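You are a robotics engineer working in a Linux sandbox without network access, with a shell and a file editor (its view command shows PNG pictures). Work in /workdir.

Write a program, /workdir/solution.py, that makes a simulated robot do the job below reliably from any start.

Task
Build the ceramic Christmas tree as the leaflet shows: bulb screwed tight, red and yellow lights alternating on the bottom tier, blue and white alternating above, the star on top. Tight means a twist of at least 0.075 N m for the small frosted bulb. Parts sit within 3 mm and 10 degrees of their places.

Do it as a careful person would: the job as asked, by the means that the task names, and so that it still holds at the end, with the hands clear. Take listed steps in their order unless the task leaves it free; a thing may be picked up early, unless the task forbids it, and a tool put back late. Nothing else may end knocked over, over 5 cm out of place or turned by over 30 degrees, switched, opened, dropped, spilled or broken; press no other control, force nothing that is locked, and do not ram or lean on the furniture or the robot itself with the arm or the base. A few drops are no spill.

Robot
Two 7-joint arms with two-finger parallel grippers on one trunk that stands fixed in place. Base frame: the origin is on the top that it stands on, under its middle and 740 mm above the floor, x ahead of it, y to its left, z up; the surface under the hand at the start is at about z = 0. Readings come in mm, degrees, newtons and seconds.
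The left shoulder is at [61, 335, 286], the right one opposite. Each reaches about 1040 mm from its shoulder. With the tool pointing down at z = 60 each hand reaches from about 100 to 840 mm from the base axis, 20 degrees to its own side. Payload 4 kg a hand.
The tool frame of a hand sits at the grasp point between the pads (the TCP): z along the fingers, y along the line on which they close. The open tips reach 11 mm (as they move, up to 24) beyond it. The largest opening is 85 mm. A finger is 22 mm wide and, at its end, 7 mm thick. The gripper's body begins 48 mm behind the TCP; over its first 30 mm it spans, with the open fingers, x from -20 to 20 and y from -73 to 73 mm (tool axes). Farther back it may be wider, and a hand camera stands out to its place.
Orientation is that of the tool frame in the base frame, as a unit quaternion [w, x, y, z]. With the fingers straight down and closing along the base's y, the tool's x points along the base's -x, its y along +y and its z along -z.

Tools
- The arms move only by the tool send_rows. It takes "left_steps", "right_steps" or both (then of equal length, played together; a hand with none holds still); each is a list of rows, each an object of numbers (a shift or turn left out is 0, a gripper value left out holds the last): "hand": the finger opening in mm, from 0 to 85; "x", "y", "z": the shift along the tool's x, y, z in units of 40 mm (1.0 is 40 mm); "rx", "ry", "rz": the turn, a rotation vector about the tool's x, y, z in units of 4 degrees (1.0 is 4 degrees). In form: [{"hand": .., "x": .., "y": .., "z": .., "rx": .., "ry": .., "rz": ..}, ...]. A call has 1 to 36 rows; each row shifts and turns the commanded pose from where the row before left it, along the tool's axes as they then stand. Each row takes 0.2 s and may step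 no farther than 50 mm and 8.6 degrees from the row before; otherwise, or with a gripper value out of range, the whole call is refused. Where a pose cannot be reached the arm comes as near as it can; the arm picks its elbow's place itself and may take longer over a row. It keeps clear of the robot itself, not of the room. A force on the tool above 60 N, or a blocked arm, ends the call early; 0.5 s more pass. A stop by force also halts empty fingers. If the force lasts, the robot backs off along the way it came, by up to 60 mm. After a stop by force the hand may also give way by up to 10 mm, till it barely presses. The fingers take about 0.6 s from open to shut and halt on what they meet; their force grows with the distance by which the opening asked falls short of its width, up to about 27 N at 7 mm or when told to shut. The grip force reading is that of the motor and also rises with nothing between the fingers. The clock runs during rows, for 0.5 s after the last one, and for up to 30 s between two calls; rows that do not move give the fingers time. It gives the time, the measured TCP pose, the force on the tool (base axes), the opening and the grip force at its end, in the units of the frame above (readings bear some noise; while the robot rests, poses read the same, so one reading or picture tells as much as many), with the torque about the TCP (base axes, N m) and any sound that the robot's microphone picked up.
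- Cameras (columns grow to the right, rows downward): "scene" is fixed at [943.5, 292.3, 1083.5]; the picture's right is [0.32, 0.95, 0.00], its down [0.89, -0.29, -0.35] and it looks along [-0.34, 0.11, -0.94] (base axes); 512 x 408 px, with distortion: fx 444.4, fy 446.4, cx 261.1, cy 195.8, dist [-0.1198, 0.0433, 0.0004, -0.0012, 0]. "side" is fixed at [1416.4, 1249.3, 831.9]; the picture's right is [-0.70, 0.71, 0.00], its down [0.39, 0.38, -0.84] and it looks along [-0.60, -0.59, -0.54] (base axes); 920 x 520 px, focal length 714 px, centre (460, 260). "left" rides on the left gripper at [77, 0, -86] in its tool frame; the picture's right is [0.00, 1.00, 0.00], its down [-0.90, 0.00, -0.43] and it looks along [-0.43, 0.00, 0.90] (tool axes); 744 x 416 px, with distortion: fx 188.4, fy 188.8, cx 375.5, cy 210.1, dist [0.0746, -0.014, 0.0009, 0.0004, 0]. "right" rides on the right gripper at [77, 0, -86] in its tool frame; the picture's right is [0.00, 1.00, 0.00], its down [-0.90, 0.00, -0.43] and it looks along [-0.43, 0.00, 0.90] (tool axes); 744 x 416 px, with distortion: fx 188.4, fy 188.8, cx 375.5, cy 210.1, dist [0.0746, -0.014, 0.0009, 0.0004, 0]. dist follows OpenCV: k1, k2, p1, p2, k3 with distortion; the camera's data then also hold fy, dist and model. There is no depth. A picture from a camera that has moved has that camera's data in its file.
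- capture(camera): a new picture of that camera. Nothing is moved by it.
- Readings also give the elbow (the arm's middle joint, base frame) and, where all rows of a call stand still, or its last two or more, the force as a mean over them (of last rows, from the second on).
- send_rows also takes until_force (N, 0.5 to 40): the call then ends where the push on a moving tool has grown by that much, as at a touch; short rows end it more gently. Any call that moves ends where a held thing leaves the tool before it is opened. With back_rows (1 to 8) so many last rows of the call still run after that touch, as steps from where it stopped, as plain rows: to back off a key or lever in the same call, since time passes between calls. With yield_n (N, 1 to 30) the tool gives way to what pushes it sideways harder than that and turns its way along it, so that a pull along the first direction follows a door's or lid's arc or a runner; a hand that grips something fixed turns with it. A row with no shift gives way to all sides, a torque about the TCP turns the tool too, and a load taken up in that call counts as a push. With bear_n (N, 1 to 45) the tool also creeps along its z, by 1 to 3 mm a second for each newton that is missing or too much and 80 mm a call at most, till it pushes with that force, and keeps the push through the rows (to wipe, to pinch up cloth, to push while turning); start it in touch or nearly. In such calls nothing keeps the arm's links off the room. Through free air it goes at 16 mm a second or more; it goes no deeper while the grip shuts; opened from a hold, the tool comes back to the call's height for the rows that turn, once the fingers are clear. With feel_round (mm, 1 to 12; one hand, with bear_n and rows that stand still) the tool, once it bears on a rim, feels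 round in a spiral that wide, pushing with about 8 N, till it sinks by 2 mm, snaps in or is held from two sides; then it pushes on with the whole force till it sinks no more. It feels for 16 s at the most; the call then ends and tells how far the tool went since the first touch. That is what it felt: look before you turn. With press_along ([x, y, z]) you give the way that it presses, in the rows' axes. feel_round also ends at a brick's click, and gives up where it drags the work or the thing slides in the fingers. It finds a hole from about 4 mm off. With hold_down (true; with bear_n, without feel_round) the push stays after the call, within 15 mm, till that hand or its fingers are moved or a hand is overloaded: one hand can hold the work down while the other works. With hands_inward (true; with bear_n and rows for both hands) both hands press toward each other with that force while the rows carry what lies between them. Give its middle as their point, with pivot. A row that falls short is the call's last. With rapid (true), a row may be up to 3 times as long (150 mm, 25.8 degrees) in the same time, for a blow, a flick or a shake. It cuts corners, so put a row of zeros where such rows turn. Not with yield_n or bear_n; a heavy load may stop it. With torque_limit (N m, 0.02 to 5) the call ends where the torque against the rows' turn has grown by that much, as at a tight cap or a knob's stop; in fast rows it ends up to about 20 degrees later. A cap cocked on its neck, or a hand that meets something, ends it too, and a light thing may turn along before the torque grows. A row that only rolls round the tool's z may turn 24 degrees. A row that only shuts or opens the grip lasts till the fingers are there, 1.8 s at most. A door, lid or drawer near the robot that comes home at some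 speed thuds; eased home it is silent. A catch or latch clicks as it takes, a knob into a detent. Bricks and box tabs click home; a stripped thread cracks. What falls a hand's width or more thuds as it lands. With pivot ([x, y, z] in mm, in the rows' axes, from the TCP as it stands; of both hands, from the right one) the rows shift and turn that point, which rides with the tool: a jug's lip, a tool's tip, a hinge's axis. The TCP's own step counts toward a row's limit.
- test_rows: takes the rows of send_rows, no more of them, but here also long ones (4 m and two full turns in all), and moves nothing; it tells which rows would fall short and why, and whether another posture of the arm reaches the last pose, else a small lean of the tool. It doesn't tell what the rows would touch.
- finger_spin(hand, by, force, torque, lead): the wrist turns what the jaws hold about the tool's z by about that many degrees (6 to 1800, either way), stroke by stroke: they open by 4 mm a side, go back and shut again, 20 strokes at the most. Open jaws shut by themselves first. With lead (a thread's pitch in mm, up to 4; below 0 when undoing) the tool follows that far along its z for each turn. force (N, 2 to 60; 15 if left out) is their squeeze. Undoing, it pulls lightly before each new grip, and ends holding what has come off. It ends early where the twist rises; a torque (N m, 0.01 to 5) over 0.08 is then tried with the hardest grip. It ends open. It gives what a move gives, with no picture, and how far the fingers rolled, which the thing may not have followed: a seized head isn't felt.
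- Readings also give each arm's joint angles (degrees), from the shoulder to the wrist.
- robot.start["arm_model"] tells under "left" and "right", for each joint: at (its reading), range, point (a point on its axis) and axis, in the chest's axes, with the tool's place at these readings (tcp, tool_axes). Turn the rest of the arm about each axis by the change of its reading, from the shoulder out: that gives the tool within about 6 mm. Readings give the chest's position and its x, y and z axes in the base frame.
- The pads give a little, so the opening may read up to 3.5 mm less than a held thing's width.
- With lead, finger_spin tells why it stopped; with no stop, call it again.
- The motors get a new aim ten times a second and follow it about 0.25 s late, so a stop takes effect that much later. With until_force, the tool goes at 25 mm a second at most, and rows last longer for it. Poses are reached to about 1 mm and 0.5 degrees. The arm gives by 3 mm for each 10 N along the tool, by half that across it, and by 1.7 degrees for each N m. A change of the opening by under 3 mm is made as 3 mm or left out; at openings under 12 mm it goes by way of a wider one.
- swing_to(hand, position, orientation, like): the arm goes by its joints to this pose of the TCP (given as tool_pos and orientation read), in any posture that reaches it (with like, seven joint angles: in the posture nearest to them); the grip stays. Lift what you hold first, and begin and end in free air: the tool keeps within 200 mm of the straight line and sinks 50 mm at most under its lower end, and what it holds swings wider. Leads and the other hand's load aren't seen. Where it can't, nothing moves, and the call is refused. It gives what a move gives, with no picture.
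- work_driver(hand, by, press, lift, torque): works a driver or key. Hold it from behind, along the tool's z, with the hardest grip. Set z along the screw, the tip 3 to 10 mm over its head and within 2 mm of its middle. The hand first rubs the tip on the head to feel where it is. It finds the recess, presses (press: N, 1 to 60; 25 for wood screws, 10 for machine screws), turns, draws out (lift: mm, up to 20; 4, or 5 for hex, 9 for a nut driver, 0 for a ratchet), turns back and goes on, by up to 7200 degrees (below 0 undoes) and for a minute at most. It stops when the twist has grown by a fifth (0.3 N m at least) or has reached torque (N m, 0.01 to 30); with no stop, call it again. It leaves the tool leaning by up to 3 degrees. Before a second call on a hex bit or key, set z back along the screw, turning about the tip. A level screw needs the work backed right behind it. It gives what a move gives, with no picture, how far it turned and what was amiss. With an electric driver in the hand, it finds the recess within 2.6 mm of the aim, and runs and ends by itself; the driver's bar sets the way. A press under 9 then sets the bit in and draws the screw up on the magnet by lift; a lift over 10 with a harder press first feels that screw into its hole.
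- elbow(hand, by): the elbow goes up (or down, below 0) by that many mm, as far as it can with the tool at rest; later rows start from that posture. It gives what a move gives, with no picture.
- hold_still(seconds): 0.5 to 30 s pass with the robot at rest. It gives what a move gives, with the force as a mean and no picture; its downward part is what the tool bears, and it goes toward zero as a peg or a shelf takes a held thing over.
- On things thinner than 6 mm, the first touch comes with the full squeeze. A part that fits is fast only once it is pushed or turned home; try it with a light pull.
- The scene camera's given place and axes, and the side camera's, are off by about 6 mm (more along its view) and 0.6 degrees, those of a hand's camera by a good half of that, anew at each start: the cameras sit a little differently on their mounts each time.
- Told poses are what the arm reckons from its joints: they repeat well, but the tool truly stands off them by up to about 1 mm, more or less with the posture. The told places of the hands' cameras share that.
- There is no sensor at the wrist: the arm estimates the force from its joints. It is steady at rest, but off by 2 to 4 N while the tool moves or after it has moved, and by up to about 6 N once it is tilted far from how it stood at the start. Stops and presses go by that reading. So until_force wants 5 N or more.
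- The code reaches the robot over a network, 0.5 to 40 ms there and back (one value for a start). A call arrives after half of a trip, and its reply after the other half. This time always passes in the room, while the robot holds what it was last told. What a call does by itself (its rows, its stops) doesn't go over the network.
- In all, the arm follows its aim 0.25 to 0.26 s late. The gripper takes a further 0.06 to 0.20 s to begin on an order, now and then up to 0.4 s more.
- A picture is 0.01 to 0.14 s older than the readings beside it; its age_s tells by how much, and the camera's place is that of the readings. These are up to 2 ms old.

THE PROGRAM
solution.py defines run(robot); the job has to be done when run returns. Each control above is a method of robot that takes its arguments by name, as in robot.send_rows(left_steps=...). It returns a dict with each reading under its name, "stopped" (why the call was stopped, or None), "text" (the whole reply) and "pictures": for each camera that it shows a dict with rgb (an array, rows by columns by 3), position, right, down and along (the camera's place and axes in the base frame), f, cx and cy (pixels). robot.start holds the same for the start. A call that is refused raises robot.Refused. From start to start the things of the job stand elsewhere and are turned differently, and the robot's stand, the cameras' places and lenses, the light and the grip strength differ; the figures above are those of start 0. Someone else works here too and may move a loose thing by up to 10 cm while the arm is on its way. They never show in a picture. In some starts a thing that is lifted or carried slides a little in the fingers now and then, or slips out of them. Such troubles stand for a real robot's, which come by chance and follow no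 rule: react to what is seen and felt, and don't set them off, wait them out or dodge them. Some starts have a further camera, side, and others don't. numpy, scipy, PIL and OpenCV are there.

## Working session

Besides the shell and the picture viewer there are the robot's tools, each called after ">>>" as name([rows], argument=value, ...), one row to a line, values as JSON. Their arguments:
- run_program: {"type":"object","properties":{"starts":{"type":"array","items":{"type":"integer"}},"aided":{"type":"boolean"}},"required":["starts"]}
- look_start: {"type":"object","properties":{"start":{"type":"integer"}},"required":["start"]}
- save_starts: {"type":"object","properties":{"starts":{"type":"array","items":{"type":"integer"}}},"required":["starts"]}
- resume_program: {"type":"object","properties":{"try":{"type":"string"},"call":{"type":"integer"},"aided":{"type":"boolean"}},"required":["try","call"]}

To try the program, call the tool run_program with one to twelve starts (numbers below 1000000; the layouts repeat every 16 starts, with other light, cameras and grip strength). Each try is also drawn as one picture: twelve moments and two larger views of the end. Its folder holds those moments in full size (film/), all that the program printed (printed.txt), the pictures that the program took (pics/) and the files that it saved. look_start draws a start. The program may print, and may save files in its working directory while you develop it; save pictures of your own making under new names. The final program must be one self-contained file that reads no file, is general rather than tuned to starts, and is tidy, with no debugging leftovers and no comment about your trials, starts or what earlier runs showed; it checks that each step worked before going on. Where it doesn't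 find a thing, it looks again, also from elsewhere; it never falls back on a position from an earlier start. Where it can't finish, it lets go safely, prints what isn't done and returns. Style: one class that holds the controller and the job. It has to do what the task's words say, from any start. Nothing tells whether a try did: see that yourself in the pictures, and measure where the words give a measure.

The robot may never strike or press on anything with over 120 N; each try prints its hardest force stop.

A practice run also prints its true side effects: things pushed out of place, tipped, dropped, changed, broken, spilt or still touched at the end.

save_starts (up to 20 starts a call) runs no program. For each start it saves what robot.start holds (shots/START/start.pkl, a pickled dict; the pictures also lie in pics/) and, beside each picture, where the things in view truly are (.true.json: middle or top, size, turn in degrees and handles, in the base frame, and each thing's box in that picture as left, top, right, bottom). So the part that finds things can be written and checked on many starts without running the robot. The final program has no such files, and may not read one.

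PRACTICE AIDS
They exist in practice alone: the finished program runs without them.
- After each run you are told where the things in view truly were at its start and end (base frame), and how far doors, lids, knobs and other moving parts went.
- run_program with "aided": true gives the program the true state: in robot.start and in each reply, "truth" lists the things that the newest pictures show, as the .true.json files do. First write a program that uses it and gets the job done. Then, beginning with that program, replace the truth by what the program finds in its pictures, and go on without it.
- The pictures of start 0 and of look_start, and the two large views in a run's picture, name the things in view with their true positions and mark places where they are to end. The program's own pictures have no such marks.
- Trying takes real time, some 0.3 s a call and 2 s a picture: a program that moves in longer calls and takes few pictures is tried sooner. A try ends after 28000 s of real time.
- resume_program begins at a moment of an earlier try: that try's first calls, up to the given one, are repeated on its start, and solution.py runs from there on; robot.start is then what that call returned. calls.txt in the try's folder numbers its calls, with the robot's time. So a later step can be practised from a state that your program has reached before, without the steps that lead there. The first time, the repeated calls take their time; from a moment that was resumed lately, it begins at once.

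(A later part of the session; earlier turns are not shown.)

```bash
cd /workdir && wc -l src/*.py && cat src/a_head.py src/b_vision.py
```

```text
  125 src/a_head.py
  322 src/b_vision.py
   53 src/c_hand.py
  211 src/d_find.py
  223 src/e_move.py
  128 src/f_plan.py
  136 src/g_hand.py
  162 src/h_job.py
    4 src/z_run.py
 1364 total
"""Builds the ceramic Christmas tree with the left arm and its hand camera.

Lengths are in mm, angles in degrees, places in the robot's base frame. A thing's own frame has its
origin in the middle of its foot (of a light, the bulb and the star: the end of the stem) and z up
along its axis.
"""
from functools import lru_cache, partial
from itertools import product
from types import SimpleNamespace as Record

import cv2
import numpy as np
from scipy.optimize import least_squares
from scipy.spatial import ConvexHull
from scipy.spatial.transform import Rotation

UP = np.array([0.0, 0.0, 1.0])
TABLE = ((380, 755), (-20, 870))                # x and y range of the table top that is searched
UPPER_ARM, FOREARM, WRIST = 420.5, 316.0, 309.0
# The leaflets' boards and the neighbouring kits as boxes: x range, y range, top.
FURNITURE = [((0, 365 - 0.61 * z), (-10, 435), z + 25) for z in range(0, 265, 25)] + [
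    ((0, 350), (425, 900), 270), ((0, 366), (425, 900), 15), ((0, 366), (-400, -10), 270), ((0, 800), (-400, -22), 110)]
# Where the camera looks down on the table from: x, y, yaw.
SURVEY = ((470, 760, -25), (470, 500, -25), (470, 220, -35), (560, 200, -90), (600, 520, -90), (600, 800, -90),
          (690, 740, -180), (690, 460, -180), (660, 170, -180), (580, 400, -270), (580, 660, -270))

PARTS = {("tray", None): 1, ("block", None): 1, ("star", None): 1, ("base", None): 1, ("large", None): 1,
         ("medium", None): 1, ("top", None): 1, ("bulb", None): 1,
         ("peg", "red"): 3, ("peg", "yellow"): 3, ("peg", "blue"): 3, ("peg", "white"): 3}
LIGHTS = {"large": ("yellow", "red"), "medium": ("white", "blue")}  # white goes over yellow, blue over red
TIGHT = 0.12                                    # twist in N m to which the bulb is screwed
WOOD = {"tray": (40, 108), "block": (22.5, 65)}  # half sizes of the lights' tray and of the star's block
WOOD_TOP = 22.0
TRAY_HOLES = np.array([(x, y, WOOD_TOP) for x in (-21, 21) for y in range(-90, 91, 36)])
BULB_HOLE = np.array([0.0, -32.5, WOOD_TOP])    # in the block
STAR_FOOT = np.array([0.0, 32.5, 10.0])         # in the block

# Tiers. frills: the inner edge of each white frill as (radius between two tips, radius at a tip,
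# height, angle of a tip); sockets and bore: (radius, height).
TIERS = {
    "large": Record(frills=((64, 76, 12, 0), (44.8, 51.8, 32, 15)), sockets=(71, 20.5), bore=(16.6, 61)),
    "medium": Record(frills=((47.7, 56.6, 12, 0), (30, 34.4, 32, 15)), sockets=(51, 20.5), bore=(11.7, 58)),
    "top": Record(frills=((31.5, 36.7, 12, 0), (22, 25, 32, 15)), sockets=None, bore=(2.8, 62)),
}
# The bulk of the round things as discs (radius, top), widest first.
BULK = {
    "base": ((57, 18), (50, 32), (26, 46)),
    "large": ((81, 14), (77, 22), (56, 35), (44, 41), (34, 47), (26, 61)),
    "medium": ((61, 14), (57, 22), (38, 34), (29, 40), (24, 45), (19.5, 58)),
    "top": ((39, 14), (28, 34), (17, 44), (9, 62)),
}
# The bulk of a light and of the bulb as balls (place along the axis, radius).
BALLS = {"peg": ((3, 3), (10, 4), (17, 6.3), (24, 6.3), (32, 4)), "bulb": ((5, 6), (14, 7), (24, 9.5), (34, 11), (45, 9.5))}
LYING = {"peg": (21, 6.2), "bulb": (34, 11)}    # where along it a lying thing is gripped, and its axis's height
BASE_CIRCLES = ((25.4, 44.5), (46.1, 32.7))
# Profiles (height, radius) of the convex parts of turned things.
PEG_STEM = ((0, 2.6), (12, 2.6))
PEG_BODY = ((12, 5.9), (23, 6.2), (27, 5.2), (31, 3.6), (36, 0.5))
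BULB_THREAD = ((0, 4), (2, 5.7), (15, 5.7))
BULB_GLASS = tuple((34 - 20.5 * np.cos(a), 11 * np.sin(a)) for a in np.linspace(0.5, np.pi, 16))

# How the things are gripped. spares: by how much the fingers open wider than the thing on their way in; turns: the
# turns about its axis at which it can be taken. A style is (tilt of the hand against the thing, x and z of the grip
# point in the tool's frame, its place along the thing's axis, the width there). There are styles for an upright
# thing, for standing up a lying one, and for shifting a lying one.
LEANS = ((0, 0), (-14, -2), (14, 2), (-24, -4), (-32, -4), (24, 4), (32, 4))
ACROSS = ((90, 0), (-90, 0), (90, -7), (90, 7), (-90, -7), (-90, 7), (65, -7), (-65, 7), (115, 7), (-115, -7))
ALL_ROUND = range(0, 360, 15)
GRIPS = {
    "peg": Record(spares=(12, 7), turns=ALL_ROUND,
                  upright=[(tilt, x, 18, 22.5, 12.4) for tilt, x in LEANS + ((0, -7), (0, 7), (-14, 6), (14, -6))],
                  standing_up=[(tilt, -7.5, 20.4, 22, 12.4) for tilt in (40, 32, 50)],
                  shifting=[(tilt, x, 19.5 if tilt % 90 == 0 else 21, 21, 12.4) for tilt, x in ACROSS]),
    "bulb": Record(spares=(14, 7), turns=ALL_ROUND, upright=[(tilt, x, 15, 34, 21.6) for tilt, x in LEANS],
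                   standing_up=[(tilt, -4.5, 18, 34, 21.6) for tilt in (40, 32, 50)],
                   shifting=[(tilt, x, 17, 34, 21.6) for tilt, x in ACROSS] + [(90, -5, 16, 8, 11.5), (-90, 5, 16, 8, 11.5)]),
    "star": Record(spares=(15,), turns=(0, 180), upright=[(tilt, 0, 17, 37, 12.8) for tilt, _ in LEANS[:4]]),
    "large": Record(spares=(20,), turns=ALL_ROUND, upright=[(tilt, 0, 14, 54, 52) for tilt, _ in LEANS[:3]]),
    "medium": Record(spares=(20,), turns=ALL_ROUND, upright=[(tilt, 0, 15, 53, 38.8) for tilt, _ in LEANS[:3]]),
    "top": Record(spares=(20,), turns=ALL_ROUND, upright=[(tilt, 0, 16, 54, 17.6) for tilt, _ in LEANS[:3]]),
}
# Where each part goes: the part under it, its height on that part, how deep it enters, the steps in which it may be turned.
STACK = {"bulb": ("base", 40.5, 5.5, 15), "large": ("base", 32, 14, 15), "medium": ("large", 46.5, 14.5, 60),
         "top": ("medium", 43.5, 14.5, 30), "star": ("top", 50, 12, 60)}

# The qualities of a picture that are looked at, from its red, green and blue as shares of the table's.
CHANNELS = {
    "red": lambda r, g, b: r - np.maximum(2 * g - b, b),
    "yellow": lambda r, g, b: np.minimum(r, g) - b,
    "blue": lambda r, g, b: b - np.maximum(r, g),
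    "green": lambda r, g, b: g - np.maximum(r, b),
    "white": lambda r, g, b: (np.minimum(r, g) + 2 * b) / 3,
    "light": lambda r, g, b: (r + g) / 2,
    "frill": lambda r, g, b: (r + b) / 2,
    "wood": lambda r, g, b: r - b,
    "shaded": lambda r, g, b: cv2.merge((r, g, b)),
}
# What an edge must stand out by in them.
NOISE = {"red": 0.06, "yellow": 0.06, "blue": 0.06, "green": 0.03, "white": 0.025, "shaded": 0.05, "light": 0.05, "frill": 0.1}


class TreeBuilder:
    """The controller of the arm, the camera work and the job."""

    def __init__(self, robot):
        self.robot = robot
        self.random = np.random.default_rng(0)
        self.shoulder = np.add(robot.start["chest position"], robot.start["arm_model"]["left"]["point"][1])
        self.mount = np.zeros(6)    # shift and turn of the hand camera from its told place
        self.grey = np.ones(3)      # the table's colour in the pictures
        self.things = []            # the things whose places are known
        self.held = None            # the thing in the fingers
        self.hold = None            # the tool's frame in that of the held thing
        self.width = 0              # the opening with which it is held
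        self.origin = None          # the seat that it was taken from
        self.aim = None             # the pose at which the hand is to take or leave a thing
        self.barred = []            # such poses with which there was trouble
        self.lost_at = None         # where a thing last went missing
        self.adrift = False         # whether the tree, as far as it is built, has to be found anew
        self.troubles = 0           # how often something has gone wrong
        self.surveyed = False
        self.wound = 0              # how far the bulb has been screwed in
        self.tight = False
        self.inspected = False
        self.read(robot.start)

    # ------------------------------------------------------------------ geometry

    @staticmethod
    def turn(axis, degrees):
        return Rotation.from_euler(axis, degrees, degrees=True).as_matrix()

    @classmethod
    def hand_axes(cls, angles):
        """Tool axes for (yaw, roll, tilt): the camera faces along yaw, and the fingers lean that way by tilt."""
        return cls.turn("ZXY", np.multiply(angles, (1, 1, -1))) * (-1, 1, -1)

    @staticmethod
    def heading(vector):
        return float(np.degrees(np.arctan2(vector[1], vector[0])))

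    @staticmethod
    def wrap(angle, period=360):
        return (angle + period / 2) % period - period / 2

    @classmethod
    def thing(cls, kind, position, yaw=0.0, colour=None):
        return Record(kind=kind, colour=colour, p=np.array(position, float), R=cls.turn("z", yaw), seat=None, level=position[2])

    @staticmethod
    def upright(frame):
        return frame.R[2, 2] > 0.7

    @staticmethod
    def chain(*frames):
        """The frame that results where each frame is given in the one before it."""
        p, R = np.zeros(3), np.eye(3)
        for frame in frames:
            p, R = p + R @ frame.p, R @ frame.R
        return Record(p=p, R=R)

    @staticmethod
    def inverse(frame):
        return Record(p=-frame.p @ frame.R, R=frame.R.T)

    @classmethod
    def frame(cls, pose):
        """The tool's frame at a pose (x, y, z, yaw, roll, tilt)."""
        return Record(p=pose[:3], R=cls.hand_axes(pose[3:]))

    @staticmethod
    def pose_of(frame):
        return np.r_[frame.p, Rotation.from_matrix(frame.R * (-1, 1, -1)).as_euler("ZXY", degrees=True) * (1, 1, -1)]

    @staticmethod
    def on(thing, points):
        """Points of a thing's own frame in the base frame."""
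        return np.asarray(points, float) @ thing.R.T + thing.p

    @staticmethod
    def ring(radius, height, count, centre=(0, 0)):
        angles = np.arange(count) * 2 * np.pi / count
        return np.c_[centre[0] + radius * np.cos(angles), centre[1] + radius * np.sin(angles), np.full(count, height)]

    # ------------------------------------------------------------------ pictures

    def as_view(self, picture, tool, opening):
        view = Record(picture=picture, tool=tool, opening=opening, channels={})
        self.place_camera(view)
        return view

    def place_camera(self, view):
        """Sets the camera's pose, corrected for its mount, and marks the pixels that the hand hides."""
        view.eye, view.axes = self.mounted(view.picture, self.mount)
        view.free = np.zeros(view.picture["rgb"].shape[:2], np.uint8)
        view.free[3:-3, 3:-3] = 1
        for low, high in self.hand_boxes(view.opening)[:-3]:
            low = np.maximum(low, (-99, -99, -85))
            self.hide(view, self.on(view.tool, list(product(*zip(low, high)))))

    def hide(self, view, corners):
        cv2.fillConvexPoly(view.free, cv2.convexHull(np.round(self.project(view, corners)).astype(np.int32)), 0)

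    def without(self, view, things):
        """The view without the pixels that these things cover."""
        view = Record(**{**vars(view), "free": view.free.copy()})
        for thing in filter(None, things):
            self.hide(view, self.on(thing, self.bulk_points(thing)))
        return view

    @staticmethod
    def mounted(picture, mount):
        axes = np.array([picture["right"], picture["down"], picture["along"]], float).T
        return picture["position"] + axes @ mount[:3], axes @ Rotation.from_rotvec(mount[3:], degrees=True).as_matrix()

    @staticmethod
    def project(view, points):
        """Pixel places of points; those outside the lens's field land far outside the picture."""
        picture = view.picture
        local = ((points - view.eye) @ view.axes).astype(np.float32)
        depth = np.maximum(local[..., 2], np.hypot(local[..., 0], local[..., 1]) / 2.4 + 1e-3)
        x, y = local[..., 0] / depth, local[..., 1] / depth
        k1, k2, p1, p2, k3 = map(float, picture.get("dist", (0,) * 5))
        r2 = x * x + y * y
        radial = 1 + r2 * (k1 + r2 * (k2 + r2 * k3))
        u = x * radial + 2 * p1 * x * y + p2 * (r2 + 2 * x * x)
        v = y * radial + 2 * p2 * x * y + p1 * (r2 + 2 * y * y)
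        return np.stack([u * picture["f"] + picture["cx"], v * picture.get("fy", picture["f"]) + picture["cy"]], -1)

    @staticmethod
    def sample(image, pixels, border=cv2.BORDER_REPLICATE):
        pixels = np.asarray(pixels, np.float32)
        grid = pixels.reshape(-1, pixels.shape[-2], 2)
        values = cv2.remap(image, grid, None, cv2.INTER_LINEAR, borderMode=border)
        return values.reshape(pixels.shape[:-1] + image.shape[2:])

    def visible(self, view, pixels):
        return self.sample(view.free, pixels, cv2.BORDER_CONSTANT) > 0

    def channel(self, view, name):
        """One quality of a picture, such as its redness; "pale" is what is whiter than its surroundings."""
        if name not in view.channels and name == "pale":
            white = self.channel(view, "white")
            view.channels[name] = white - cv2.medianBlur(np.clip(white * 128, 0, 255).astype(np.uint8), 45) / np.float32(128)
        elif name not in view.channels:
            shares = cv2.GaussianBlur((view.picture["rgb"] / self.grey).astype(np.float32), (0, 0), 0.6)
            view.channels[name] = CHANNELS[name](*cv2.split(shares))
        return view.channels[name]

    @staticmethod
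    def over_table(points, margin=0):
        (x0, x1), (y0, y1) = TABLE
        x, y = points[..., 0], points[..., 1]
        return (x > x0 + margin) & (x < x1 - margin) & (y > y0 + margin) & (y < y1 - margin)

    @staticmethod
    def table_grid(height, step=1.5):
        (x0, x1), (y0, y1) = TABLE
        x, y = np.meshgrid(np.arange(x0 - 15, x1 + 15, step), np.arange(y0 - 15, y1 + 15, step), indexing="ij")
        return np.stack([x, y, np.full_like(x, height)], -1)

    def top_view(self, views, name, height):
        """A map of the table as seen from above, sharp at that height: the median of all views."""
        grid = self.table_grid(height)
        layers, count = [], 0
        for view in views:
            pixels = self.project(view, grid)
            reach = np.linalg.norm(grid[..., :2] - view.eye[:2], axis=-1)
            good = self.visible(view, pixels) & (reach < 1.1 * (view.eye[2] - height))
            layers.append(np.where(good, self.sample(self.channel(view, name), pixels), 9))
            count = count + good
        ranked = np.sort(layers, axis=0)
        layer = sum(np.take_along_axis(ranked, np.maximum(i, 0)[None], 0)[0] for i in ((count - 1) // 2, count // 2)) / 2
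        layer[count == 0] = np.median(layer[count > 0]) if count.any() else 0
        return layer.astype(np.float32)

    def candidates(self, layer, inside, outside, yaws=(0,), count=1, least=0.02):
        """The places (x, y, yaw) where a map is highest at a shape's inside points and low at its outside points."""
        grid = self.table_grid(0)
        step = grid[1, 0, 0] - grid[0, 0, 0]
        half = int(np.linalg.norm(np.r_[inside, outside][:, :2], axis=1).max() / step) + 3
        scores = []
        for yaw in yaws:
            kernel = np.zeros((2 * half + 1, 2 * half + 1), np.float32)
            for points, sign in ((inside, 1), (outside, -1)):
                cells = np.round(points @ self.turn("z", yaw).T / step).astype(int)[:, :2] + half
                np.add.at(kernel, tuple(cells.T), sign / len(points))
            scores.append(cv2.filter2D(layer, -1, cv2.GaussianBlur(kernel, (0, 0), 0.7), borderType=cv2.BORDER_REPLICATE))
        score, best = np.max(scores, 0) * self.over_table(grid), np.argmax(scores, 0)
        cells = map(tuple, np.argwhere((score >= cv2.dilate(score, np.ones((9, 9), np.uint8))) & (score > least)))
        return [(*grid[cell][:2], yaws[best[cell]]) for cell in sorted(cells, key=lambda cell: -score[cell])[:count]]

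    # ------------------------------------------------------------------ how the things look

    @classmethod
    def convex_parts(cls, thing):
        """The small things as convex parts, each with the channel in which it stands out."""
        def turned(profile):
            return np.vstack([cls.ring(radius, height, 24) for height, radius in profile])

        if thing.kind == "peg":
            return [(thing.colour, turned(PEG_BODY)), (thing.colour, turned(PEG_STEM))]
        if thing.kind == "bulb":
            return [("white", turned(BULB_GLASS)), ("yellow", turned(BULB_THREAD))]
        parts = []
        for tip in range(0, 360, 72):
            corners = [(radius * np.sin(np.radians(tip + side)), y, 36.5 + radius * np.cos(np.radians(tip + side)))
                       for radius, side, half in ((24, 0, 2.5), (10.3, 36, 2.5), (10.3, -36, 2.5), (0, 0, 6.4))
                       for y in (-half, half)]
            parts.append(("yellow", np.array(corners)))
        return parts + [("yellow", turned(((12, 5.8), (18, 5.5), (24, 3))))]

    @classmethod
    def silhouette(cls, thing, eye):
        """The outline of a small thing as seen from eye, given in the thing's frame."""
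        parts = cls.convex_parts(thing)
        ray = parts[0][1].mean(0) - eye
        distance = np.linalg.norm(ray)
        side = np.cross(ray, (0.6, 0.8, 0.01))
        frame = np.array([side, np.cross(side, ray), ray])
        frame /= np.linalg.norm(frame, axis=1, keepdims=True)

        def flat(points):
            local = (points - eye) @ frame.T
            return local[:, :2] / local[:, 2:] * distance

        hulls = [ConvexHull(flat(corners)) for _, corners in parts]
        for (name, corners), hull in zip(parts, hulls):
            loop = np.r_[hull.vertices, hull.vertices[0]]
            along = np.r_[0, np.cumsum(np.linalg.norm(np.diff(hull.points[loop], axis=0), axis=1))]
            marks = np.arange(0, along[-1], distance / 190)
            points, ahead = (np.stack([np.interp(marks + shift, along, c, period=along[-1]) for c in corners[loop].T], 1)
                             for shift in (0, 0.2))
            keep = np.ones(len(points), bool)
            for other in hulls:
                if other is not hull:
                    keep &= (flat(points) @ other.equations[:, :2].T + other.equations[:, 2]).max(1) > 0.6
            yield name, points[keep], ahead[keep]

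    @classmethod
    def frill(cls, shape, angles):
        inner, outer, height, tip = shape
        radius = inner + (outer - inner) * (1 - np.abs(cls.wrap(angles - tip, 30)) / 15) ** 1.9
        return np.c_[radius * np.cos(np.radians(angles)), radius * np.sin(np.radians(angles)), np.full(len(angles), height)]

    @classmethod
    def sockets(cls, kind):
        return cls.ring(*TIERS[kind].sockets, 6)

    @classmethod
    def markings(cls, thing, eye):
        """The edges on a large thing that can be seen from eye, given in the thing's frame."""
        def circle(name, radius, height, centre=(0, 0), dark_inside=True):
            points = cls.ring(radius, height, int(10 + 2.5 * radius), centre)
            radial = points - (centre[0], centre[1], height)
            return name, points, points + np.cross(UP, radial) * (-0.2 if dark_inside else 0.2) / radius

        def facing(curve, slope):
            name, points, ahead = curve
            normal = points * (1, 1, 0) / np.hypot(*points.T[:2])[:, None] * np.tan(np.radians(slope)) + UP
            keep = ((eye - points) * normal).sum(1) > 0
            return name, points[keep], ahead[keep]

        def rectangle(x, y):
            corners = np.array([(x, -y, WOOD_TOP), (x, y, WOOD_TOP), (-x, y, WOOD_TOP), (-x, -y, WOOD_TOP)])
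            for a, b in zip(corners, np.roll(corners, -1, 0)):
                points = np.linspace(a, b, 14)[1:-1]
                yield "light", points, points + (b - a) * 0.002

        if thing.kind == "tray":
            return [circle("light", 3, WOOD_TOP, hole) for hole in TRAY_HOLES]
        if thing.kind == "block":
            return [circle("light", 6.5, WOOD_TOP, BULB_HOLE), *rectangle(*WOOD["block"])]
        if thing.kind == "base":
            boss, shelf = (circle("white", *size, dark_inside=False) for size in BASE_CIRCLES)
            return [circle("frill", 8, 46), boss, facing(shelf, 40)]
        tier = TIERS[thing.kind]
        curves = [circle("green" if tier.sockets else "light", *tier.bore)]
        angles = np.arange(1.25, 360, 2.5)
        for shape, slope in zip(tier.frills, (68, 55)):
            bare = np.abs(cls.wrap(angles, 60)) > (8 if tier.sockets and shape is tier.frills[0] else 0)
            curves.append(facing(("frill", cls.frill(shape, angles[bare]), cls.frill(shape, angles[bare] - 0.2)), slope))
        if tier.sockets:
            curves += [facing(circle("light", 3, hole[2], hole), 50) for hole in cls.sockets(thing.kind)]
        return curves

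    def edges(self, thing, views, gap):
        """Per view and channel: points on the thing's edges, and the step in pixels to their bright side."""
        found = []
        for view in views:
            eye = (view.eye - thing.p) @ thing.R
            small = thing.kind in ("peg", "bulb", "star")
            curves = list(self.silhouette(thing, eye) if small else self.markings(thing, eye))
            for name in sorted({curve[0] for curve in curves if len(curve[1])}):
                points, ahead = (np.vstack([curve[i] for curve in curves if curve[0] == name]) for i in (1, 2))
                pixels = self.project(view, self.on(thing, points))
                along = self.project(view, self.on(thing, ahead)) - pixels
                step = along[:, ::-1] * (gap, -gap) / (np.linalg.norm(along, axis=1, keepdims=True) + 1e-9)
                keep = self.visible(view, pixels - step) & self.visible(view, pixels + step)
                if thing is self.held and name == "white":
                    name = "shaded"
                elif thing.colour == "white" and self.upright(thing):
                    keep &= points[:, 2] > 19       # below that, a standing light is darker than the table
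                if keep.any():
                    found.append((view, name, points[keep], step[keep]))
        return found

    def contrast(self, edges, positions, axes):
        """For each of several poses, by how many noise levels each edge point stands out."""
        columns = [np.zeros((len(positions), 0))]
        for view, name, points, step in edges:
            pixels = self.project(view, points @ axes.transpose(0, 2, 1) + positions[:, None])
            image = self.channel(view, name)
            rise = (self.sample(image, pixels + step) - self.sample(image, pixels - step)) / NOISE[name]
            columns.append(np.abs(rise).mean(-1) if name == "shaded" else rise)
        return np.hstack(columns)

    def judge(self, thing, views):
        """Notes the share of a thing's edges that the views show (NaN where it is out of view), and how sharply."""
        values = self.contrast(self.edges(thing, views, 1.0), thing.p[None], thing.R[None])
        thing.seen, thing.sharp = (np.tanh(values).mean(), np.arcsinh(values).mean()) if values.size >= 12 else (np.nan, 0)

    def fit(self, thing, views, spread, frame=np.eye(3), caution=0.01):
        """Moves a thing's pose onto its edges in the views; spread is how far (3 shifts, 3 turns) it may be off."""
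        spread = np.array(spread, float)
        free = spread > 0
        middle = UP * {"peg": 20, "bulb": 34, "star": 36}.get(thing.kind, 20)
        centre, axes = self.on(thing, middle), thing.R

        def poses(shares):
            change = np.zeros((len(shares), 6))
            change[:, free] = shares * spread[free]
            turned = Rotation.from_rotvec(change[:, 3:] @ frame.T, degrees=True).as_matrix() @ axes
            return centre + change[:, :3] @ frame.T - turned @ middle, turned

        mean, scatter = np.zeros(free.sum()), np.eye(free.sum())
        for gap in (2.0, 1.4, 0.9, 0.9):
            edges = self.edges(thing, views, gap)
            if sum(len(points) for _, _, points, _ in edges) < 12:
                break
            for _ in range(2):
                shares = self.random.multivariate_normal(mean, scatter, 45 * free.sum())
                score = np.arcsinh(self.contrast(edges, *poses(shares))).mean(1) - caution * (shares ** 2).sum(1)
                best = shares[np.argsort(-score)[:len(shares) // 9]]
                mean, scatter = best.mean(0), 0.85 * np.cov(best.T).reshape(scatter.shape) + 0.15 * scatter
            (thing.p,), (thing.R,) = poses(mean[None])
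        self.judge(thing, views)
```

```bash
cd /workdir && cat src/c_hand.py src/d_find.py
```

```text
    # ------------------------------------------------------------------ the hand and the arm

    @staticmethod
    def finger_tip(opening):
        """How far the finger tips reach beyond the TCP."""
        return float(np.interp(opening, (0, 25, 40, 52, 65, 75, 85), (24.2, 24, 23, 21.5, 18.5, 15.5, 11)))

    @classmethod
    def hand_boxes(cls, opening):
        """The hand as boxes (low corner, high corner) in the tool's frame; the last three are out of the camera's sight."""
        tip, gap = cls.finger_tip(opening), opening / 2
        finger = [((-11, gap, tip - 38), (11, gap + 7.5, tip)),
                  ((-8, gap + 7, tip - 38), (8, gap + 14, tip - 4)),
                  ((-20, gap * 0.6 + 3, -78), (20, gap + 18, tip - 37)),
                  ((-15, gap, -78), (15, min(gap + 42, 74), tip - 44))]
        mirrored = [((low[0], -high[1], low[2]), (high[0], -low[1], high[2])) for low, high in finger]
        span = min(gap + 58, 74)
        return finger + mirrored + [((-20, -span, -100), (20, span, -48)), ((-38, -45, -150), (38, 45, -78)),
                                    ((38, -25, -112), (98, 25, -72)), ((0, -48, -163), (86, 48, -134)),
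                                    ((-56, -19, -118), (-33, 19, -78))]

    @classmethod
    @lru_cache
    def hand_points(cls, opening):
        """Points all over the hand and the wrist, in the tool's frame."""
        clouds = [cls.ring(50, height, 24) for height in range(-300, -149, 25)]
        for low, high in cls.hand_boxes(opening):
            spacing = 6 if high[2] > 0 else 11
            grid = np.array(list(product(*(np.linspace(a, b, int((b - a) / spacing) + 2) for a, b in zip(low, high)))))
            clouds.append(grid[((grid == low) | (grid == high)).any(1)])
        return np.vstack(clouds)

    def posture(self, pose):
        """The arm with its elbow up: points along it, its stretch, and its last three joint angles."""
        axes = self.hand_axes(pose[3:])
        wrist = pose[:3] - WRIST * axes[:, 2]
        line = wrist - self.shoulder
        stretch = np.linalg.norm(line)
        line /= stretch
        across = np.cross(UP, line) / np.hypot(*line[:2])
        along = min((stretch ** 2 + UPPER_ARM ** 2 - FOREARM ** 2) / (2 * stretch), UPPER_ARM)
        elbow = self.shoulder + along * line + np.sqrt(UPPER_ARM ** 2 - along ** 2) * np.cross(line, across)
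        forearm = (wrist - elbow) / np.linalg.norm(wrist - elbow)
        hinge = np.cross(forearm, axes[:, 2])

        def between(a, b, axis):
            return np.degrees(np.arctan2(np.cross(a, b) @ axis, a @ b))

        joints = (between(across, hinge, forearm), np.degrees(np.arccos(forearm @ axes[:, 2])),
                  self.wrap(between(hinge, -axes[:, 1], axes[:, 2]) + 8))
        links = np.r_[np.linspace(self.shoulder, elbow, 9)[4:], np.linspace(elbow, wrist, 7)[1:]]
        return links, stretch, joints

    # ------------------------------------------------------------------ finding the things

    @staticmethod
    def prisms(thing):
        """A thing's bulk as upright prisms: x, y, heading, half length, half width, rounding, top."""
        x, y, z = thing.p
        axis = thing.R[:, 2]
        yaw = np.degrees(np.arctan2(thing.R[1, 0], thing.R[0, 0]))
        if thing.kind in WOOD:
            return [(x, y, yaw, *WOOD[thing.kind], 0, WOOD_TOP)]
        if thing.kind == "star":
            return [(x, y, yaw, 23, 3, 0, z + 46), (x, y, yaw, 2, 0, 6.5, z + 61)]
        if thing.kind in BULK:
            return [(x, y, 0, 0, 0, radius, z + top) for radius, top in BULK[thing.kind]]
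        balls = BALLS[thing.kind]
        if axis[2] > 0.9:
            return [(x, y, 0, 0, 0, max(radius for _, radius in balls), z + sum(balls[-1]))]
        return [(*(thing.p + along * axis)[:2], 0, 0, 0, radius, z + along * axis[2] + radius) for along, radius in balls]

    @staticmethod
    def gaps(points, prisms):
        """Horizontal and vertical distance of each point from each prism; below zero within it."""
        x, y, yaw, length, width, rounding, top = np.array(prisms, float).reshape(-1, 7).T
        dx, dy = points[..., :1] - x, points[..., 1:2] - y
        cos, sin = np.cos(np.radians(yaw)), np.sin(np.radians(yaw))
        a, b = np.abs(dx * cos + dy * sin) - length, np.abs(dy * cos - dx * sin) - width
        beside = np.hypot(np.maximum(a, 0), np.maximum(b, 0)) + np.minimum(np.maximum(a, b), 0) - rounding
        return beside, points[..., 2:] - top

    def covered(self, points, things, margin):
        """Which points lie within a margin of the ground that these things cover."""
        prisms = [prism for thing in things for prism in self.prisms(thing)[:1 if thing.kind in BULK else None]]
        return (self.gaps(np.asarray(points, float), prisms)[0] < margin).any(-1)

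    def close_views(self, thing, views, count=4):
        middle = self.on(thing, UP * 20)
        views = [view for view in views if self.visible(view, self.project(view, middle[None]))[0]]
        return sorted(views, key=lambda view: np.linalg.norm(view.eye - middle))[:count]

    def best_fit(self, guesses, views, spread):
        """Fits each guess at a thing and returns the one that the views show best."""
        for guess in guesses:
            self.fit(guess, self.close_views(guess, views), spread)
        return max(guesses, key=lambda guess: guess.sharp)

    def table_colour(self, views):
        grid = self.table_grid(0, 12).reshape(-1, 3)
        colours = []
        for view in views:
            pixels = self.project(view, grid)
            colours.append(self.sample(view.picture["rgb"], pixels)[self.visible(view, pixels)])
        return np.median(np.vstack(colours), axis=0)

    def wood_places(self, layer, half_x, half_y):
        """Where a wooden board of this size may lie."""
        x, y = np.meshgrid(np.arange(-half_x - 6, half_x + 7, 3), np.arange(-half_y - 6, half_y + 7, 3))
        points = np.c_[x.ravel(), y.ravel(), np.zeros(x.size)]
        inside = (np.abs(points[:, 0]) < half_x) & (np.abs(points[:, 1]) < half_y)
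        return self.candidates(np.clip(layer, 0, 0.35), points[inside], points[~inside], range(0, 180, 3))

    def hole_pixel(self, view, hole, reach):
        """The pixel at the middle of a tray hole that lies within reach of the given place, if it is in plain view."""
        offsets = np.arange(-reach - 9, reach + 9.1, 0.5)
        patch = np.stack([*np.meshgrid(offsets, offsets, indexing="ij"), np.zeros((len(offsets),) * 2)], -1) + hole
        pixels = self.project(view, patch)
        light = self.sample(self.channel(view, "light"), pixels)
        spots = cv2.GaussianBlur(light, (0, 0), 9) - cv2.GaussianBlur(light, (0, 0), 3)
        middle = patch[18:-18, 18:-18].reshape(-1, 3)[spots[18:-18, 18:-18].argmax()]
        radius = np.linalg.norm(patch - middle, axis=-1)
        wood, dark = np.median(light[abs(radius - 7) < 1]), light[radius < 3].min()
        if dark > 0.7 * wood or light[abs(radius - 7) < 1].min() < 0.75 * wood or not self.visible(view, pixels)[radius < 8].all():
            return None
        weight = np.clip(((wood - light) / (wood - dark) - 0.3) / 0.4, 0, 1) * (radius < 6.5)
        return self.project(view, (patch * weight[..., None]).sum((0, 1)) / weight.sum())

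    def calibrate(self, views):
        """Finds how the camera sits on its mount from the tray's holes. Returns whether that worked."""
        self.grey = self.table_colour(views)
        for view in views:
            view.channels.clear()
        places = self.wood_places(self.top_view(views, "wood", WOOD_TOP), *WOOD["tray"])
        if not places:
            return False
        guess = np.r_[self.mount, places[0]]

        def holes(values):
            return self.on(self.thing("tray", (*values[6:8], 0), values[8]), TRAY_HOLES)

        def errors(values):
            lenses = [self.mounted(view.picture, values[:6]) for view in views]
            places = holes(values)
            return np.concatenate([self.project(Record(picture=views[i].picture, eye=lenses[i][0], axes=lenses[i][1]), places[j])
                                   - pixel for i, j, pixel in sightings] + [values[:6] * (0.01, 0.01, 0.01, 0.1, 0.1, 0.1)])

        for reach in (14, 4):
            sightings = [(i, j, self.hole_pixel(view, hole, reach)) for i, view in enumerate(views)
                         for j, hole in enumerate(holes(guess)) if np.linalg.norm((hole - view.eye)[:2]) < 240]
            sightings = [sighting for sighting in sightings if sighting[2] is not None]
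            if len(sightings) < 24:
                return False
            result = least_squares(lambda change: errors(guess + change - 1), np.ones(9), loss="soft_l1", f_scale=0.3, diff_step=0.02)
            guess = guess + result.x - 1
            self.mount = guess[:6]
            for view in views:
                self.place_camera(view)
        return np.median(np.abs(result.fun)) < 0.3

    def all_of(self, kind, colour=None):
        return [thing for thing in self.things if thing.kind == kind and colour in (None, thing.colour)]

    def one(self, kind):
        if not self.all_of(kind):
            raise RuntimeError(f"the {kind} is not to be seen")
        return self.all_of(kind)[0]

    def missing(self):
        """The (kind, colour) of the things whose places aren't known."""
        return [part for part, count in PARTS.items() if len(self.all_of(*part)) < count]

    def take_stock(self, views):
        """Adds the missing things that these views show to the known ones."""
        maps = {}

        def layer(name, height):
            if (name, height) not in maps:
                maps[name, height] = self.top_view(views, name, height)
            known = [thing for thing in self.things if not (self.adrift and self.root(thing).kind == "base") and thing.p[2] < height]
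            return np.where(self.covered(self.table_grid(0), known, 2), np.median(maps[name, height]), maps[name, height])

        if self.adrift:
            self.find_tree(views, layer)
        for kind, colour in self.missing():
            finder = self.find_wood if kind in WOOD else self.find_ceramic if kind in BULK else self.find_small
            found = self.find_seated(views, kind, colour) + finder(views, layer, kind, colour)
            for thing in sorted(found, key=lambda thing: -thing.sharp):
                middle = self.on(thing, UP * 20)
                room = self.free([thing.seat]) if thing.seat else self.over_table(middle) and not self.covered(middle, self.standing(thing), 4)
                if (kind, colour) in self.missing() and thing.seen > 0.5 and room:
                    self.things.append(thing)

    def standing(self, thing):
        """The known things that stand too low to have that thing under them."""
        return [other for other in self.things if other is not self.held and other.p[2] < self.prisms(thing)[0][6]]

    def find_wood(self, views, layer, kind, colour):
        return [self.best_fit([self.thing(kind, (x, y, 0) + self.turn("z", yaw)[:, 1] * shift, yaw + turn)
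                               for shift in (-10, -5, 0, 5, 10) for turn in (0, 180)], views, (2, 2, 0, 0, 0, 1.5))
                for x, y, yaw in self.wood_places(layer("wood", WOOD_TOP), *WOOD[kind])]

    def find_seated(self, views, kind, colour):
        """A thing in one of the places that are made for it."""
        seats = self.tray_seats() + self.socket_seats(colour) if kind == "peg" else self.stack_seats(kind) + self.block_seats(kind)
        turns = range(0, 180, 30) if kind == "star" else range(0, 60, 10) if kind in TIERS else (0,)
        spread = (1, 1, 0, 0, 0, {"star": 12, "peg": 0, "bulb": 0}.get(kind, 4))
        found = [self.best_fit([self.seated(kind, colour, seat, turn) for turn in turns], views, spread) for seat in seats]
        return [thing for thing in found if self.sits(thing)]

    def find_ceramic(self, views, layer, kind, colour, level=0):
        """The base or a tier, standing at that height."""
        radius = BULK[kind][0][0]
        name, most = ("white", 1.6) if kind == "base" else ("green", 0.15)
        inside = np.vstack([self.ring(r, 0, int(2 * r)) for r in np.arange(2, 0.8 * radius, 2)])
        places = self.candidates(np.clip(layer(name, level + 28), 0, most), inside, self.ring(radius + 6, 0, 90), count=2)
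        turn = 4 * (kind != "base")
        found = []
        for x, y, _ in places:
            best = self.thing(kind, (x, y, level))
            for spread, step in ((4, 10), (1.5, 15)):
                yaws = self.heading(best.R[:, 0]) + np.arange(0, 60 if turn else 1, step)
                best = self.best_fit([self.thing(kind, best.p, yaw) for yaw in yaws], views, (spread, spread, 0, 0, 0, turn))
            found.append(best)
        return found

    def find_tree(self, views, layer):
        """Finds the tree anew by its large tier, taking it to have turned as little as may be."""
        large = self.one("large")
        for found in self.find_ceramic(views, layer, "large", None, large.level):
            if self.adrift and found.seen > 0.35:
                found.R = found.R @ self.turn("z", -60 * round(self.heading(large.R.T @ found.R[:, 0]) / 60))
                self.shift(self.root(large), self.chain(found, self.inverse(large)))
                self.adrift = False

    def laid(self, kind, middle, heading, colour=None):
        """A light or the bulb on its side, its thickest place over middle, its tip towards heading."""
        along, height = LYING[kind]
        thing = self.thing(kind, (middle[0], middle[1], height), 0, colour)
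        thing.R = self.turn("z", heading) @ self.turn("y", 90)
        thing.p -= along * thing.R[:, 2]
        return thing

    def find_small(self, views, layer, kind, colour):
        """The bulb or the lights of one colour, standing or lying on the table."""
        if kind == "star":
            return []
        count = PARTS[kind, colour] - len(self.all_of(kind, colour))
        name = "pale" if colour in (None, "white") else colour
        found = []
        if kind == "peg":
            inside = np.r_[self.ring(1.5, 0, 6), self.ring(4, 0, 12)]
            for x, y, _ in self.candidates(np.maximum(layer(name, 22), -0.05), inside, self.ring(9, 0, 24), count=count + 4):
                found.append(self.best_fit([self.thing(kind, (x, y, 0), 0, colour)], views, (2, 2, 0, 0, 0, 0)))
        profile = PEG_STEM + PEG_BODY if kind == "peg" else BULB_GLASS
        along = np.arange(profile[0][0], profile[-1][0], 1.5)
        radius = np.interp(along, *zip(*profile))
        inside, outside = (np.vstack([np.c_[along - LYING[kind][0], side * width, 0 * along] for side in (-1, 1)])
                           for width in (radius / 2, radius + 3))
        for x, y, yaw in self.candidates(np.maximum(layer(name, 8), -0.05), inside, outside, range(0, 360, 15), count + 2):
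            guesses = [self.laid(kind, (x, y), yaw + turn, colour) for turn in (0, 180)]
            found.append(self.best_fit(guesses, views, (3, 3, 0, 0, 0, 8)))
        return found
```

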